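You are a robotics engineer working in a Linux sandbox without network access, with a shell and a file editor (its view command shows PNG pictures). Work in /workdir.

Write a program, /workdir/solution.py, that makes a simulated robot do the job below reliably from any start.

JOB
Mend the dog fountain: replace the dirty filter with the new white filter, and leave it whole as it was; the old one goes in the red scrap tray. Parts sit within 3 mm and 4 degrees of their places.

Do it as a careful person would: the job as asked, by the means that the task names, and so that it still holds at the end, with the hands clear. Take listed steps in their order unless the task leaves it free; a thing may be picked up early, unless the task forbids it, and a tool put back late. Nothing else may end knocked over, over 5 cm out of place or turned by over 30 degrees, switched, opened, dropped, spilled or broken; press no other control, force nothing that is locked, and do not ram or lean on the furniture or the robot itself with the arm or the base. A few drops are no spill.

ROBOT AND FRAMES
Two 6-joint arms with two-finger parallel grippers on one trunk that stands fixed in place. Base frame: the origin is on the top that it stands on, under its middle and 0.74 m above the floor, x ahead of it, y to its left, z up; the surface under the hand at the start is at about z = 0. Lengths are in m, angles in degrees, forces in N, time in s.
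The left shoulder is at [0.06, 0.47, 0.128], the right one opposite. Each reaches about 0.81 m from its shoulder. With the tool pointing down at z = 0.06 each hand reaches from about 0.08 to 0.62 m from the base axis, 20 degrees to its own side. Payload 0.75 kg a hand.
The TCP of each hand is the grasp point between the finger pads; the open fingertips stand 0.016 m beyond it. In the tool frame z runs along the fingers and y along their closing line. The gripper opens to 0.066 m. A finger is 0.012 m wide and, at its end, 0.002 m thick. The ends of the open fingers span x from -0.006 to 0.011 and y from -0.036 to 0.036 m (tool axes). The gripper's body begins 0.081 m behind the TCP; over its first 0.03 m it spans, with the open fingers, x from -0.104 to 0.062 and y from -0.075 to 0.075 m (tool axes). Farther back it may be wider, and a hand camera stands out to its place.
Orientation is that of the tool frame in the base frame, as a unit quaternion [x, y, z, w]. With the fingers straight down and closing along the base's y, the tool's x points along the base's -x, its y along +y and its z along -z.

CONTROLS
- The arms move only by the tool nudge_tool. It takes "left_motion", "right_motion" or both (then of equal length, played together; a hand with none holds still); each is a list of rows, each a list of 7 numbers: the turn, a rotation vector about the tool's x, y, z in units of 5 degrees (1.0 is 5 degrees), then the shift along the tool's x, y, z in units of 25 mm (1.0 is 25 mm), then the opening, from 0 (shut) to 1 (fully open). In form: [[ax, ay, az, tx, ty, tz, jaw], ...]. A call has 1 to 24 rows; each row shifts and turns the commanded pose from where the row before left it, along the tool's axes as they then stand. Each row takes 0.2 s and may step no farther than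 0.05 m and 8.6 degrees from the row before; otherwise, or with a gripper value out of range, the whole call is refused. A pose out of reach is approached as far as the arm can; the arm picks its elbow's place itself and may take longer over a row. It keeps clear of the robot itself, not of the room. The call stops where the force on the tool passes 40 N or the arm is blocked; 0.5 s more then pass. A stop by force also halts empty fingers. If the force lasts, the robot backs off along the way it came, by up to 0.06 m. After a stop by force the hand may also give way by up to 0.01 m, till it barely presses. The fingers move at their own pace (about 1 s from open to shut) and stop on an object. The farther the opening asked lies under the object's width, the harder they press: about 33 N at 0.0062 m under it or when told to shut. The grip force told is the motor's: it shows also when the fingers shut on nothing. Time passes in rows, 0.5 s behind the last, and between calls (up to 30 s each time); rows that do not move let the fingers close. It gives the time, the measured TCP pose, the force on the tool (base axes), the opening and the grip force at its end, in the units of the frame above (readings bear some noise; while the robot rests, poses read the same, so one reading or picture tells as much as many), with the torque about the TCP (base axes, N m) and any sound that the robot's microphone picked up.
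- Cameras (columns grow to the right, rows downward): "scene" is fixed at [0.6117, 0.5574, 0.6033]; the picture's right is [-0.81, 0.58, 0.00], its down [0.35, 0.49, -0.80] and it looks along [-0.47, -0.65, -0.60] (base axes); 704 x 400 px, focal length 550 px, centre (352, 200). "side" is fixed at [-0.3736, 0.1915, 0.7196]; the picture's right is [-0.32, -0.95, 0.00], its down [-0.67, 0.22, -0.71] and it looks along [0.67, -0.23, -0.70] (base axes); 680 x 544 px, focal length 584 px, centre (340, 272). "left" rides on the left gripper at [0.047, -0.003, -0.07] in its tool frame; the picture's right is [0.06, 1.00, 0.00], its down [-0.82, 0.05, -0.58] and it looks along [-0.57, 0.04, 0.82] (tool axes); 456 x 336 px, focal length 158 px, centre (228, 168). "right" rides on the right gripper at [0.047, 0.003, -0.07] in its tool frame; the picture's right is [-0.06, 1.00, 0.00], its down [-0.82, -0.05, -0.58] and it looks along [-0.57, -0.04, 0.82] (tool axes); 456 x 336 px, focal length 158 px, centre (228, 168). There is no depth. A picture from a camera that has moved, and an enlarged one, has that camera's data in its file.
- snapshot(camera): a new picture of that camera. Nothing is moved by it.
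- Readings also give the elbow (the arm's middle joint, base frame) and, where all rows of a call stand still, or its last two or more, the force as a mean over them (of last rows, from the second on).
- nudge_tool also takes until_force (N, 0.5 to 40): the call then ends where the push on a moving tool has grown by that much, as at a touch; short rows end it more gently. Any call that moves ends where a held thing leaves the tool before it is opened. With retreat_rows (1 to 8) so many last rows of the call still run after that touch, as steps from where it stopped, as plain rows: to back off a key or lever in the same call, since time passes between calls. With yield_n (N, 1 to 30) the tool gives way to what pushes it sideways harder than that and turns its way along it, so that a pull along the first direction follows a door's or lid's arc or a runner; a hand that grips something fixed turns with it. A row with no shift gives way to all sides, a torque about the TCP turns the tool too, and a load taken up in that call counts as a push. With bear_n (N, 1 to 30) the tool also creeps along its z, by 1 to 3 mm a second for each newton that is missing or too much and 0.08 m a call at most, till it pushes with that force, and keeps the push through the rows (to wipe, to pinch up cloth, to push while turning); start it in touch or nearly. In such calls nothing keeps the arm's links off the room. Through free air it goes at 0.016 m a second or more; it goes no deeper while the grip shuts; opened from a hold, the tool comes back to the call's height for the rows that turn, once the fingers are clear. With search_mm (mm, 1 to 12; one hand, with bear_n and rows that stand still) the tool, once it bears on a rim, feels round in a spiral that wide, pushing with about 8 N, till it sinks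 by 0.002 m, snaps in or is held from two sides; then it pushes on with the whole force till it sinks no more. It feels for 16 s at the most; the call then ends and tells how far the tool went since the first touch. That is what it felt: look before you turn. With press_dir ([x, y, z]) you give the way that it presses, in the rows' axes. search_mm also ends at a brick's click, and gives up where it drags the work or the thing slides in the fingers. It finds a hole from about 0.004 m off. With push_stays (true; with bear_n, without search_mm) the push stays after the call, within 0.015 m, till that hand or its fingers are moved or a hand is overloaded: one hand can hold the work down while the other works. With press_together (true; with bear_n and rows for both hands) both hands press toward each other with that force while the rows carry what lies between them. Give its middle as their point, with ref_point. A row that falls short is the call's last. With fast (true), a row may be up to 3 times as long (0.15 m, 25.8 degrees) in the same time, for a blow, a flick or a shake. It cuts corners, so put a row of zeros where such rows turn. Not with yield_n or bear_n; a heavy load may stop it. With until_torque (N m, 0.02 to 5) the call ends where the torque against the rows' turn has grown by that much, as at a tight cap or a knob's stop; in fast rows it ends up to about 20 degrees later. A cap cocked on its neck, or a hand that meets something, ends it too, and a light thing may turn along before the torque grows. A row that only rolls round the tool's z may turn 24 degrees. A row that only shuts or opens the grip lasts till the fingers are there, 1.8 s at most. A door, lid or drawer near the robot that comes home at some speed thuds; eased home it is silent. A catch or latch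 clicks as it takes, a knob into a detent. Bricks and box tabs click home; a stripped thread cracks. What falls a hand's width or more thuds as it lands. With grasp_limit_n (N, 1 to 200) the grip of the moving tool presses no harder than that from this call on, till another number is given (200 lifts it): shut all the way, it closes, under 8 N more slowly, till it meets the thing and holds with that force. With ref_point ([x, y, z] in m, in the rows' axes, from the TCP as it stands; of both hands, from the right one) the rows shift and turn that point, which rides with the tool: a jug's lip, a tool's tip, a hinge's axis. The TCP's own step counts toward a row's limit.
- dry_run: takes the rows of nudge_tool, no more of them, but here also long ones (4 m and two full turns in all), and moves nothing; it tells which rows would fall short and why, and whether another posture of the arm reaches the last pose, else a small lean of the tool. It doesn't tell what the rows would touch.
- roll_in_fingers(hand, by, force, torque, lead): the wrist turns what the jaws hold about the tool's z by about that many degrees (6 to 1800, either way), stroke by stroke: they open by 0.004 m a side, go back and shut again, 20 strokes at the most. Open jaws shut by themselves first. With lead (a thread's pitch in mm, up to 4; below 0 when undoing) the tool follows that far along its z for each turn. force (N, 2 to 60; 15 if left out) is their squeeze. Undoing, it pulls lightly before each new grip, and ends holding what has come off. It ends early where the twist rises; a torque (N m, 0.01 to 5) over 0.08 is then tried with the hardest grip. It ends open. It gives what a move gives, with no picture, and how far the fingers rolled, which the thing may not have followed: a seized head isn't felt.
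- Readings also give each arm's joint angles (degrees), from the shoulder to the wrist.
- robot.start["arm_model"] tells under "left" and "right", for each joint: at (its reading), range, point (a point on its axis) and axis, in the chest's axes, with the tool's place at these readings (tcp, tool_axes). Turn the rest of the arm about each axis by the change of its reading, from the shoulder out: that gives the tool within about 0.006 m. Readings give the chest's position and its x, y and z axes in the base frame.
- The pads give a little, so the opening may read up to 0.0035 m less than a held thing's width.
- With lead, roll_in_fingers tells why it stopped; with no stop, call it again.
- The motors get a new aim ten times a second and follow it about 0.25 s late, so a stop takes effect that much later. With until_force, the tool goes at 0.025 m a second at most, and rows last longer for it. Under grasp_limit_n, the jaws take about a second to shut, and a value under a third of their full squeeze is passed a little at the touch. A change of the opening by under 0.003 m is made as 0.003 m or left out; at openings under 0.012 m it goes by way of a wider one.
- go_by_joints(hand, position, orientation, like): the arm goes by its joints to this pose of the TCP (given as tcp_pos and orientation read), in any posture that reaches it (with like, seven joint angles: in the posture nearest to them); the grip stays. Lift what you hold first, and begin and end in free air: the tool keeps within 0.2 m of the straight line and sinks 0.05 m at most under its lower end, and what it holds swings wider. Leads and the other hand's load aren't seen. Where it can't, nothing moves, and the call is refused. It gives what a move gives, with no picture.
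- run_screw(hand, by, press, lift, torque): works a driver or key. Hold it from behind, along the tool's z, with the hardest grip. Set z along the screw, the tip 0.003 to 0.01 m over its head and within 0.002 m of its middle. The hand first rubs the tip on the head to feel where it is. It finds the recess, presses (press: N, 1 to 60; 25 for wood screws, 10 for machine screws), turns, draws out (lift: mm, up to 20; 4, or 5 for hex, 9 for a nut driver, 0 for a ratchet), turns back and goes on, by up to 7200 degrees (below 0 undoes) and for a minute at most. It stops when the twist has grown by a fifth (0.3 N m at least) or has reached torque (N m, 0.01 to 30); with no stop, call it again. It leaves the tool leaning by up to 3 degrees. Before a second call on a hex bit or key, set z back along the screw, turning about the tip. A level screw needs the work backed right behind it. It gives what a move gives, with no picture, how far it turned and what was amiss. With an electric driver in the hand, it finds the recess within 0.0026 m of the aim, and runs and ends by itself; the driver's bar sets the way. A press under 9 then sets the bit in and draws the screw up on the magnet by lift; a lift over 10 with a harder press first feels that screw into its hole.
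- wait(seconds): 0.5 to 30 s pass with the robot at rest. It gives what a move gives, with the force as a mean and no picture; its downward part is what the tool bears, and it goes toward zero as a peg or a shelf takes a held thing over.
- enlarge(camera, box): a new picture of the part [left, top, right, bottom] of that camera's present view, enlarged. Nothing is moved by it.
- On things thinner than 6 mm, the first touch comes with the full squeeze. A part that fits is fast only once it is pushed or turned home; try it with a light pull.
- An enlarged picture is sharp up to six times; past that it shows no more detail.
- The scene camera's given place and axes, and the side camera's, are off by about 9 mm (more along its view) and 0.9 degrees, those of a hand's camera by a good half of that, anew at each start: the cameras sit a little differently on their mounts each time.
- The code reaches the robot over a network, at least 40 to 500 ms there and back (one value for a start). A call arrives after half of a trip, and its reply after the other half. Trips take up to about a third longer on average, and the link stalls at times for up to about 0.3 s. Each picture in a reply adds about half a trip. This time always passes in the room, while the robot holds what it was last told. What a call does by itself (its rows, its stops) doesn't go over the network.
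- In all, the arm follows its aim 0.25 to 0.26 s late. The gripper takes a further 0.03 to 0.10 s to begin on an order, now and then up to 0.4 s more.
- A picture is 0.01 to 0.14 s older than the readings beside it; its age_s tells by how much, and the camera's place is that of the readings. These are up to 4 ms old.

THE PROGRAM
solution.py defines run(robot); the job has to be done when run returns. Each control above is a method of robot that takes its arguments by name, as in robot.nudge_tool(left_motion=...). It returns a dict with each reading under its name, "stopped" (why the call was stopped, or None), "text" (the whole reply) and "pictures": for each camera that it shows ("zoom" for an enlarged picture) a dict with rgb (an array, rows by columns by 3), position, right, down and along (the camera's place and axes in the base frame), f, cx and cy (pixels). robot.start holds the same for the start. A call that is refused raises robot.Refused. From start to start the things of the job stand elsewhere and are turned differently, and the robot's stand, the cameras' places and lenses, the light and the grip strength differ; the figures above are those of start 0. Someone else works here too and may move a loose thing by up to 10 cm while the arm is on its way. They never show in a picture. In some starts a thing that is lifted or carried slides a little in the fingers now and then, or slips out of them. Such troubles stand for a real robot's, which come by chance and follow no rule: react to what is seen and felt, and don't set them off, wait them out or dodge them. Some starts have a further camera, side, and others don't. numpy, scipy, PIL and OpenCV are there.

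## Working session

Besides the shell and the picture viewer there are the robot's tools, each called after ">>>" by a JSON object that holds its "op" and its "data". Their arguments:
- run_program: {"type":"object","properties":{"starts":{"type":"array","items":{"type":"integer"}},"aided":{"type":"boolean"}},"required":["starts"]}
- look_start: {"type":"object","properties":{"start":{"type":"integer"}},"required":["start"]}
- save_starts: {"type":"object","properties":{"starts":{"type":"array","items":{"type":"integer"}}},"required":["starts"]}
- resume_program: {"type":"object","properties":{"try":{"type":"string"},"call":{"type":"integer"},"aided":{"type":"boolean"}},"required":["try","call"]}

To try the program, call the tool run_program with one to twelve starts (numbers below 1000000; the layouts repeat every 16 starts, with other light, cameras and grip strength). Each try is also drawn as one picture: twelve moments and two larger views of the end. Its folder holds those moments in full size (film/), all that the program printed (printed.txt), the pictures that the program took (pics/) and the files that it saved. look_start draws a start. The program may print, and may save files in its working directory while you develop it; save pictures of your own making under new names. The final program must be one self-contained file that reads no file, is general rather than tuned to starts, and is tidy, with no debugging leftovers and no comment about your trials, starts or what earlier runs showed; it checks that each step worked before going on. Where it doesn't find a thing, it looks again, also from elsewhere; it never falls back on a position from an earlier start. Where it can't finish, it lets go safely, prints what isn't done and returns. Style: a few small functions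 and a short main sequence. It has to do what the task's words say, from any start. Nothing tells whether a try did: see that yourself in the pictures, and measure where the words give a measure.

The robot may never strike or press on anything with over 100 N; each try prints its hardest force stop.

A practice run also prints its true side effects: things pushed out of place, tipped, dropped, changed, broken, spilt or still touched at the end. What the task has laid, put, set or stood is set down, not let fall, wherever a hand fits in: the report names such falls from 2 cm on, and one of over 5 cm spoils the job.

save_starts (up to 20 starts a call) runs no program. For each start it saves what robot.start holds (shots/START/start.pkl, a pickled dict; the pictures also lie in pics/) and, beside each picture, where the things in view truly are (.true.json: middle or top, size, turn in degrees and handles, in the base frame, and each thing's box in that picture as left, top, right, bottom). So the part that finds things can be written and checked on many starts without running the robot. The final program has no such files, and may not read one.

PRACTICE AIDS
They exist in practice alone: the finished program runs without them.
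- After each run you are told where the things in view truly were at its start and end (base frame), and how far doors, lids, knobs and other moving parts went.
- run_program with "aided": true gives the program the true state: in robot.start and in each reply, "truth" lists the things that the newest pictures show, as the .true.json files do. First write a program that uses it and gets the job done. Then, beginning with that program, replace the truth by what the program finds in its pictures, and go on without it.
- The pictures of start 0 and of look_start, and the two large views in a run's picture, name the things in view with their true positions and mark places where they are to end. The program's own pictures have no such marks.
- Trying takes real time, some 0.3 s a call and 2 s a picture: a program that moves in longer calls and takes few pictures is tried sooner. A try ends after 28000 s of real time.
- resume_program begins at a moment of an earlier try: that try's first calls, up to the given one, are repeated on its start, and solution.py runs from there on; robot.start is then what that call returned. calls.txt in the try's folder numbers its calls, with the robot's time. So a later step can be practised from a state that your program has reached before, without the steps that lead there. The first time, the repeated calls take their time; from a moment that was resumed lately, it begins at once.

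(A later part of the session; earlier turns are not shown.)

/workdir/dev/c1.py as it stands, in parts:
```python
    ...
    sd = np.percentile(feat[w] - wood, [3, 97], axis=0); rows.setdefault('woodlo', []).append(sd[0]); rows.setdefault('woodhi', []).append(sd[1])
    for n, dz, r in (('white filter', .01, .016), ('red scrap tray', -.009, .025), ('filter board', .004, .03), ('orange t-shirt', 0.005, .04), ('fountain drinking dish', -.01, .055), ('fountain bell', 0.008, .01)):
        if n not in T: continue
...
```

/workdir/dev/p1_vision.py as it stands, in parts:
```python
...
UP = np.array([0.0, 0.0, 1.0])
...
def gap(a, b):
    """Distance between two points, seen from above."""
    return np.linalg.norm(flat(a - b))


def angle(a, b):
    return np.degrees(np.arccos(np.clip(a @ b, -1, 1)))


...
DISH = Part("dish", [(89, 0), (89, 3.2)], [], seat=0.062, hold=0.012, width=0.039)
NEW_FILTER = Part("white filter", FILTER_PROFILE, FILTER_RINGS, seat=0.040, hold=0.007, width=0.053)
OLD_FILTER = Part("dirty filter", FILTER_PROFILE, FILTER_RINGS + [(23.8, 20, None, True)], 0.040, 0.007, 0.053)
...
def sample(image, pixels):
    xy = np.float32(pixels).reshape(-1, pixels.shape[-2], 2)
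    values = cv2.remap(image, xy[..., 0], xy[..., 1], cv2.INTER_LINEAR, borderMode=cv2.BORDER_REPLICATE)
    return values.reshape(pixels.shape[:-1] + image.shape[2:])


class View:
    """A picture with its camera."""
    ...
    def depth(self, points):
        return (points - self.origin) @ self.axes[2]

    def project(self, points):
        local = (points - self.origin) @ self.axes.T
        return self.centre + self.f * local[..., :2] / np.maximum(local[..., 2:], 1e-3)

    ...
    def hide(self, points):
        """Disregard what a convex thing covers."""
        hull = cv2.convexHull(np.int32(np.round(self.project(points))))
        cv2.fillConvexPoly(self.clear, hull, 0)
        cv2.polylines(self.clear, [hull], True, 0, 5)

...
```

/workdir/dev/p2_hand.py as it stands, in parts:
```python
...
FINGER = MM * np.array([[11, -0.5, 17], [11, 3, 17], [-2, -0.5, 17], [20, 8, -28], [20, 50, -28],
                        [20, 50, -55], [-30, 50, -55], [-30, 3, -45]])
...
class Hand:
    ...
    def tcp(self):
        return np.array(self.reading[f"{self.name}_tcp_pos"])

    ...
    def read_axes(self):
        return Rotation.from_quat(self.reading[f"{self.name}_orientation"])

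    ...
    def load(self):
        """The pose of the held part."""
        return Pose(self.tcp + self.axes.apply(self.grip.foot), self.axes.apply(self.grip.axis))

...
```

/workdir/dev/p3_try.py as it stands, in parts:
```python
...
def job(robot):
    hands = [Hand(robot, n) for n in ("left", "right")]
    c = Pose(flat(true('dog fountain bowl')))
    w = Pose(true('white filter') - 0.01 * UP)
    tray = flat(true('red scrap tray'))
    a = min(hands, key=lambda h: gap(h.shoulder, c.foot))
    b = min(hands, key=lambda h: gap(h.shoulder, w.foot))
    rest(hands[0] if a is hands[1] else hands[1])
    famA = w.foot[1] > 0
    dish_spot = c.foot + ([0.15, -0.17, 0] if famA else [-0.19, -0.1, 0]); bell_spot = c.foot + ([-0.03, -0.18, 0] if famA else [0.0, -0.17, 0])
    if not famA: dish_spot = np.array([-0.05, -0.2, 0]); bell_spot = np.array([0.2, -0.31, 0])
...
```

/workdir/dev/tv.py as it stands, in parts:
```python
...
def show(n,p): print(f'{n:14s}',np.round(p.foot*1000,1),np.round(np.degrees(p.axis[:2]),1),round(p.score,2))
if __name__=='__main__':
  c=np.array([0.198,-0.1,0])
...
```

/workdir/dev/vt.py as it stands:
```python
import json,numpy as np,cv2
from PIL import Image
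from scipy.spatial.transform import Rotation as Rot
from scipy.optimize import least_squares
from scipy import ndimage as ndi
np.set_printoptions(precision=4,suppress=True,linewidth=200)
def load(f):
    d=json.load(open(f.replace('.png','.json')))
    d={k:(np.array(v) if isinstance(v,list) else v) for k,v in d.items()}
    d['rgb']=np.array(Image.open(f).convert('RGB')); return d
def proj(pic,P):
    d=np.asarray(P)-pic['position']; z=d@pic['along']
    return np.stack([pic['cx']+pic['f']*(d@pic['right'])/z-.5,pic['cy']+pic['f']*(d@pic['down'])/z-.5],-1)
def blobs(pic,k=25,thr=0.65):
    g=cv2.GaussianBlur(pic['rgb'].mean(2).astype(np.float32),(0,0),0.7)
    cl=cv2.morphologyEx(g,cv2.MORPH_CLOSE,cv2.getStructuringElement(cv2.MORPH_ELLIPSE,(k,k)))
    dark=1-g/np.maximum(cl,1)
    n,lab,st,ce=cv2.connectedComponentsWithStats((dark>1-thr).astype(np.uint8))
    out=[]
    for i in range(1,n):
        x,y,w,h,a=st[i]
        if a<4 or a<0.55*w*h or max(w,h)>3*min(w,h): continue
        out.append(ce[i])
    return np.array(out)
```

```bash
cd /workdir/dev; cat > p1b_find.py <<'EOF'


# ---------------------------------------------------------------- searching the table

CELL = 0.003
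GRID = np.dstack([*np.mgrid[-0.3:0.8:CELL, -0.8:0.8:CELL], np.zeros((367, 534))])


def colours(view):
    """Masks of the picture, judged against the wood of the table so that the camera's colour cast drops out."""
    r, g, b = np.moveaxis(view.image, 2, 0)
    tones = np.dstack([r - b, r - g, g])
    wooden = (r - b > 0.3) & (r - g < 0.5 * (r - b)) & (view.clear > 0)
    warm, red, light = np.moveaxis(tones - (np.median(tones[wooden], axis=0) if wooden.any() else 0), 2, 0)
    return {"wood": (abs(warm) < 0.17) & (abs(red) < 0.08) & (light > -0.9),
            "pale": (warm < -0.38) & (light > -0.35),
            "cool": warm < -0.38,
            "red": red - 0.5 * warm > 0.22}


def from_above(view, image, height):
    """The image laid on a level plane, and where the view shows that plane."""
    points = GRID + height * UP
    pixels, rays = view.project(points), points - view.origin
    seen = (sample(view.clear, pixels) > 0.99) & (view.depth(points) > 0.02) & (rays[..., 2] < -0.35 * np.linalg.norm(rays, axis=2))
    return sample(np.float32(image), pixels), np.float32(seen)


def ring(inner, outer):
    """A filter kernel, and the direction of each of its cells from the middle."""
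    ticks = np.arange(-int(outer / CELL), int(outer / CELL) + 1) * CELL
    places = ticks[:, None] + 1j * ticks
    kernel = np.float32((abs(places) >= inner) & (abs(places) <= outer))
    return kernel / kernel.sum(), np.angle(places)


def share(mask, seen, kernel):
    """The share of the kernel that the mask fills; what is hidden counts half."""
    return cv2.filter2D(mask * seen, -1, kernel) / (0.5 + 0.5 * cv2.filter2D(seen, -1, kernel)).clip(0.5) * 1.0


def patches(view, inside, outside, radius, height):
    masks = colours(view)
    (inner, seen), (outer, _) = (from_above(view, masks[name], height) for name in (inside, outside))
    disc, band = ring(0, 0.9 * radius)[0], ring(1.2 * radius + 0.005, 1.5 * radius + 0.015)[0]
    return (cv2.filter2D(inner * seen, -1, disc) / cv2.filter2D(seen, -1, disc).clip(0.6)
            - cv2.filter2D(outer * seen, -1, band) / cv2.filter2D(seen, -1, band).clip(0.2))


def outlines(view, radius, height):
    image, seen = from_above(view, view.image, height)
    image = cv2.GaussianBlur(image, (0, 0), 0.7)
    slope = cv2.Sobel(image, cv2.CV_32F, 0, 1, scale=1 / 8) + 1j * cv2.Sobel(image, cv2.CV_32F, 1, 0, scale=1 / 8)
    edge = (slope ** 2).sum(2) / ((abs(slope) ** 2).sum(2) + 0.03 ** 2) * seen
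    kernel, direction = ring(radius - 0.003, radius + 0.003)
    return (cv2.filter2D(np.float32(edge.real), -1, np.float32(kernel * np.cos(2 * direction)))
            + cv2.filter2D(np.float32(edge.imag), -1, np.float32(kernel * np.sin(2 * direction))))


def peaks(score, least, count=5):
    cells = np.argwhere((score == ndimage.maximum_filter(score, 15)) & (score > least))
    found = []
    for cell in sorted(map(tuple, cells), key=lambda cell: -score[cell]):
        if all(gap(GRID[cell], other) > 0.03 for other, _ in found):
            found.append((GRID[cell], score[cell]))
    return found[:count]
EOF
cat p1_vision.py p1b_find.py p2_hand.py > lib1.py
cat > c2.py <<'EOF'
from lib1 import *
import vt, glob, json, pickle, sys, time
np.set_printoptions(precision=2, suppress=True, linewidth=200)
def handview(pic, rd, name):
    v = View(pic); R = Rotation.from_quat(rd[name + '_orientation']); tcp = np.array(rd[name + '_tcp_pos'])
    for side in (-1, 1): v.hide(tcp + R.apply((FINGER + [0, .033, 0]) * [1, side, 1]))
    return v
def cases():
    for f in sorted(glob.glob('../runs/01[34]_*/pan.pkl')):
        recs = pickle.load(open(f, 'rb')); T = recs[-1]['truth']
        for i, r in enumerate(recs):
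            yield f.split('/')[2] + f" {r['name']}{i}", (View(r['pic']) if r['name'] == 'scene' else handview(r['pic'], r['reading'], r['name'])), T
if __name__ == '__main__':
  for tag, v, T in cases():
    out = []
    for n, sc in (('dog fountain bowl', patches(v, 'pale', 'cool', .09, .055)), ('white filter', patches(v, 'pale', 'cool', .027, .02)), ('white filter', outlines(v, .027, .025)), ('red scrap tray', patches(v, 'red', 'red', .06, .015))):
        c = np.array(T[n]['centre']); pk = peaks(sc, 0.3)
        out.append(' '.join(f"{s:.2f}" + (f"*{gap(p, c) * 1000:.0f}" if gap(p, c) < .07 else '') for p, s in pk[:4]).ljust(26))
    print(tag.ljust(19), '|'.join(out))
EOF
time python3 c2.py
```

```text
013_start0 left0    0.81*23 0.55 0.52 0.52    |0.93*5 0.63 0.62 0.57     |0.84*8 0.60 0.58 0.49     |1.00*5                    
013_start0 left1    0.75*23 0.34 0.33         |0.46 0.41 0.40            |0.50 0.44 0.44 0.44       |                          
013_start0 right2   0.96*27 0.65 0.46 0.44    |0.94*14 0.58 0.52 0.44    |0.68*13 0.55 0.48 0.47    |1.00*23                   
013_start0 right3   0.96*32 0.39              |0.93 0.57 0.45 0.44       |0.82 0.57 0.52 0.41       |                          
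013_start0 scene4   0.72*38 0.70*35 0.49 0.47 |0.94*11 0.89 0.68 0.56    |0.90*8 0.81 0.62 0.60     |0.95*8                    
013_start12 left0   0.86*19 0.46 0.35         |0.93*25 0.85 0.59 0.56    |0.86*24 0.54 0.51 0.43    |                          
013_start12 left1   0.71*8 0.44               |0.56 0.49 0.45 0.41       |0.66 0.39 0.38 0.37       |                          
013_start12 right2  0.94*41 0.81 0.55 0.38    |0.61 0.52 0.47 0.46       |0.48 0.47 0.45 0.43       |0.96*39                   
013_start12 right3  0.92*26 0.64 0.52 0.39    |0.94*25 0.76 0.53 0.51    |0.98*25 0.59 0.55 0.44    |1.00*29                   
013_start12 scene4  0.50*13 0.49 0.45 0.44    |0.97*14 0.57 0.57 0.56    |0.94*13 0.74 0.57 0.56    |0.70*19                   
013_start13 left0   0.92*24 0.57 0.56 0.56    |0.94*9 0.56 0.55 0.48     |0.95*9 0.76 0.52*54 0.47  |1.00*18                   
013_start13 left1   0.84*32 0.36 0.34         |0.50 0.49 0.47 0.40       |0.52 0.50 0.50 0.48       |                          
013_start13 right2  0.95*29 0.72 0.52 0.47    |0.99*32 0.63 0.58 0.48    |0.94*30 0.54 0.45 0.45    |0.98*15                   
013_start13 right3  0.66*14 0.37 0.36 0.33    |0.83 0.46 0.41 0.41       |0.97 0.51 0.41 0.40       |                          
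013_start13 scene4  0.71*20 0.46 0.41 0.39    |0.91*11 0.61 0.58 0.56    |0.96*17 0.67 0.62 0.51    |0.96*16                   
013_start2 left0    0.84*26 0.51 0.46 0.43    |0.78*22 0.77 0.75 0.56    |0.49 0.46 0.45 0.44       |                          
013_start2 left1    0.84*47 0.53              |0.52 0.49 0.44 0.41       |0.40 0.39 0.38 0.36       |                          
013_start2 right2   0.88*31 0.82 0.61 0.38    |0.54 0.46 0.45 0.43       |0.53 0.51 0.47 0.45       |0.94*54                   
013_start2 right3   0.91*42 0.68 0.48 0.40    |0.94*24 0.62 0.61 0.53    |0.96*24 0.59 0.42 0.39    |0.99*21                   
013_start2 scene4   0.92*17 0.51 0.44 0.42    |0.88*13 0.68 0.59 0.55    |0.74*18 0.72 0.51 0.49    |0.98*21                   
real	0m6.571s
user	0m6.206s
sys	0m0.521s
```

```bash
cd /workdir; grep -n -E "set down|STOPPED|TEXT|gripped|lean|droop|fingertips" runs/010_start0/printed.txt | cut -c1-230; grep -E "lift" runs/010_start0/printed.txt | awk 'NR<=5 || (NR>=19 && NR<=36)' | cut -c1-100
```

```text
1:[5 8s] fingertips right [4.3 2.2 2.7] 0.3592598865907147
4:[7 8s] droop right [ 2.5 -1.4  0. ]
9:[26 29s] gripped bell 0.0528 [ 2.6 -0.  21.3] ax[-0.1  0.4] s0.00
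12:[28 31s] TEXT heard: pop
18:[35 42s] STOPPED stopped in row 9 (right hand): the force on the tool changed by as much as was asked; the commanded pose now lies on the row's line, as far along as the tool got
19:[35 42s] set down [ 167.4 -280.5   -0.2] ax[0.  0.2] s0.00 stopped in row 9 (right hand): the force on the tool changed by as much as was asked; the commanded pose now lies on the row's line, as far along as the tool got [0.5, 
23:[48 61s] gripped dish 0.0388 [ 4.   0.8 26.6] ax[ 0.2 -0.1] s0.00
27:[51 64s] TEXT heard: pop
35:[60 78s] STOPPED stopped in row 10 (right hand): the force on the tool changed by as much as was asked; the commanded pose now lies on the row's line, as far along as the tool got
36:[60 78s] set down [ 349.  -271.3   -1.3] ax[-0.   0.1] s0.00 stopped in row 10 (right hand): the force on the tool changed by as much as was asked; the commanded pose now lies on the row's line, as far along as the tool got [-0
37:[67 93s] fingertips left [  2.4  -6.3 -10.9] 0.08213855168740158
40:[69 93s] droop left [ 2.5 -0.5  0. ]
41:[69 93s] lean 15
45:[86 113s] gripped dirty filter 0.0527 [ 4.3 -0.  23.3] ax[-14.8   0.2] s0.00
56:[98 132s] STOPPED stopped in row 9 (left hand): the force on the tool changed by as much as was asked; the commanded pose now lies on the row's line, as far along as the tool got
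57:[98 132s] set down [ 11.9 191.7   4.3] ax[-0.2  0. ] s0.00 stopped in row 9 (left hand): the force on the tool changed by as much as was asked; the commanded pose now lies on the row's line, as far along as the tool got [0.5, -
61:[115 153s] gripped white filter 0.0528 [ 4.2 -0.9 22.3] ax[-14.7  -0.3] s0.00
132:[171 223s] fingertips right [4.6 2.1 2.4] 0.3721370062783006
135:[173 223s] droop right [ 2.5 -1.1 -0. ]
139:[186 240s] gripped dish 0.0388 [ 5.3 -0.5 27.5] ax[-0.3  0.2] s0.00
197:[224 282s] fingertips right [4.4 2.1 2.4] 0.34630569942056877
200:[226 282s] droop right [ 2.4 -1.5  0. ]
204:[240 300s] gripped bell 0.0529 [ 6.2  1.2 22.6] ax[-0.6 -0.1] s0.00
277:[298 364s] fingertips right [3.9 2.  3.2] 0.31226726031769325
280:[300 364s] droop right [ 2.5 -1.5  0. ]
[28 31s]    lift [-0.2 -0.7  5.6] [-0.3, 2.4, -4.5]
[29 32s]    lift [-0.5 -1.6 13.1] [-1.1, 1.2, -3.6]
[30 34s]    lift [-0.  -0.1 21.7] [-1.7, 0.4, -2.6]
[50 62s]    lift [-0.7 -1.1  1.4] [0.7, 0.7, -4.4]
[51 64s]    lift [-1.3 -2.5  4.1] [-0.5, 0.9, -4.5]
[120 159s]    lift [-1.7  0.5 24. ] [-1.4, -0.7, -4.0]
[121 161s]    lift [ 1.7  0.6 31.8] [1.1, 1.3, -4.5]
[122 162s]    lift [-0.9  0.2 39.9] [1.5, 1.0, -3.5]
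[123 164s]    lift [-1.1 -0.1 47.6] [-1.4, -0.2, -3.6]
[124 165s]    lift [ 1.5  0.6 55.6] [1.2, -0.2, -4.0]
[125 166s]    lift [ 0.4 -0.3 63.1] [1.2, 1.1, -4.3]
[126 168s]    lift [ 0.6  0.3 71.3] [1.4, 1.0, -3.8]
[127 169s]    lift [-0.4 -0.8 78. ] [1.6, -0.1, -4.5]
[128 170s]    lift [-1.  -0.7 86.6] [-1.9, -0.4, -3.2]
[188 242s]    lift [-3.2 -2.6  3.5] [0.5, 0.1, -4.8]
[189 243s]    lift [ 0.1 -0.3 11.1] [0.4, 0.7, -5.3]
[190 244s]    lift [ 1.8  0.9 19.4] [2.5, 0.3, -4.3]
[191 246s]    lift [-1.2 -0.1 26.6] [0.1, 0.1, -6.2]
[192 247s]    lift [-0.7  0.3 34. ] [0.5, 1.2, -5.3]
[193 249s]    lift [-0.4  0.1 42.4] [-0.3, 0.2, -5.3]
[194 250s]    lift [-0.2 -1.  52.7] [-0.6, -0.5, -5.2]
[195 252s]    lift [ 0.6 -1.9 59.6] [0.8, -0.6, -5.1]
[196 253s]    lift [ 1.  -0.5 67.6] [-0.4, 0.6, -5.3]
```

```bash
cd /workdir/dev; cat > c3.py <<'EOF'
from c2 import *
from PIL import Image
cs = list(cases()); tiles = []
for k in range(0, len(cs), 5):
    T = cs[k][2]; rgb = np.zeros(GRID.shape[:2] + (3,), np.uint8)
    for ch, idx in ((0, (4,)), (1, (2, 3))):
        for i in idx:
            v = cs[k + i][1]; m, seen = from_above(v, colours(v)['wood'], 0)
            rgb[..., ch] |= np.uint8((m > .5) * seen * 200)
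    for n in ('dog fountain bowl', 'white filter', 'red scrap tray'):
        c = T[n]['centre']; cv2.circle(rgb, (int((c[1] + .8) / CELL), int((c[0] + .3) / CELL)), int((.096 if 'bowl' in n else .03) / CELL), (80, 160, 255), 1)
    for r in (.2, .52): cv2.circle(rgb, (int((-.47 + .8) / CELL), int((.06 + .3) / CELL)), int(r / CELL), (255, 255, 255), 1)
    tiles.append(rgb[::-1, ::-1])
Image.fromarray(np.vstack([np.hstack(tiles[:2]), np.hstack(tiles[2:4])])).save('/tmp/a.png')
EOF
python3 c3.py
```

```text
(no output)
```

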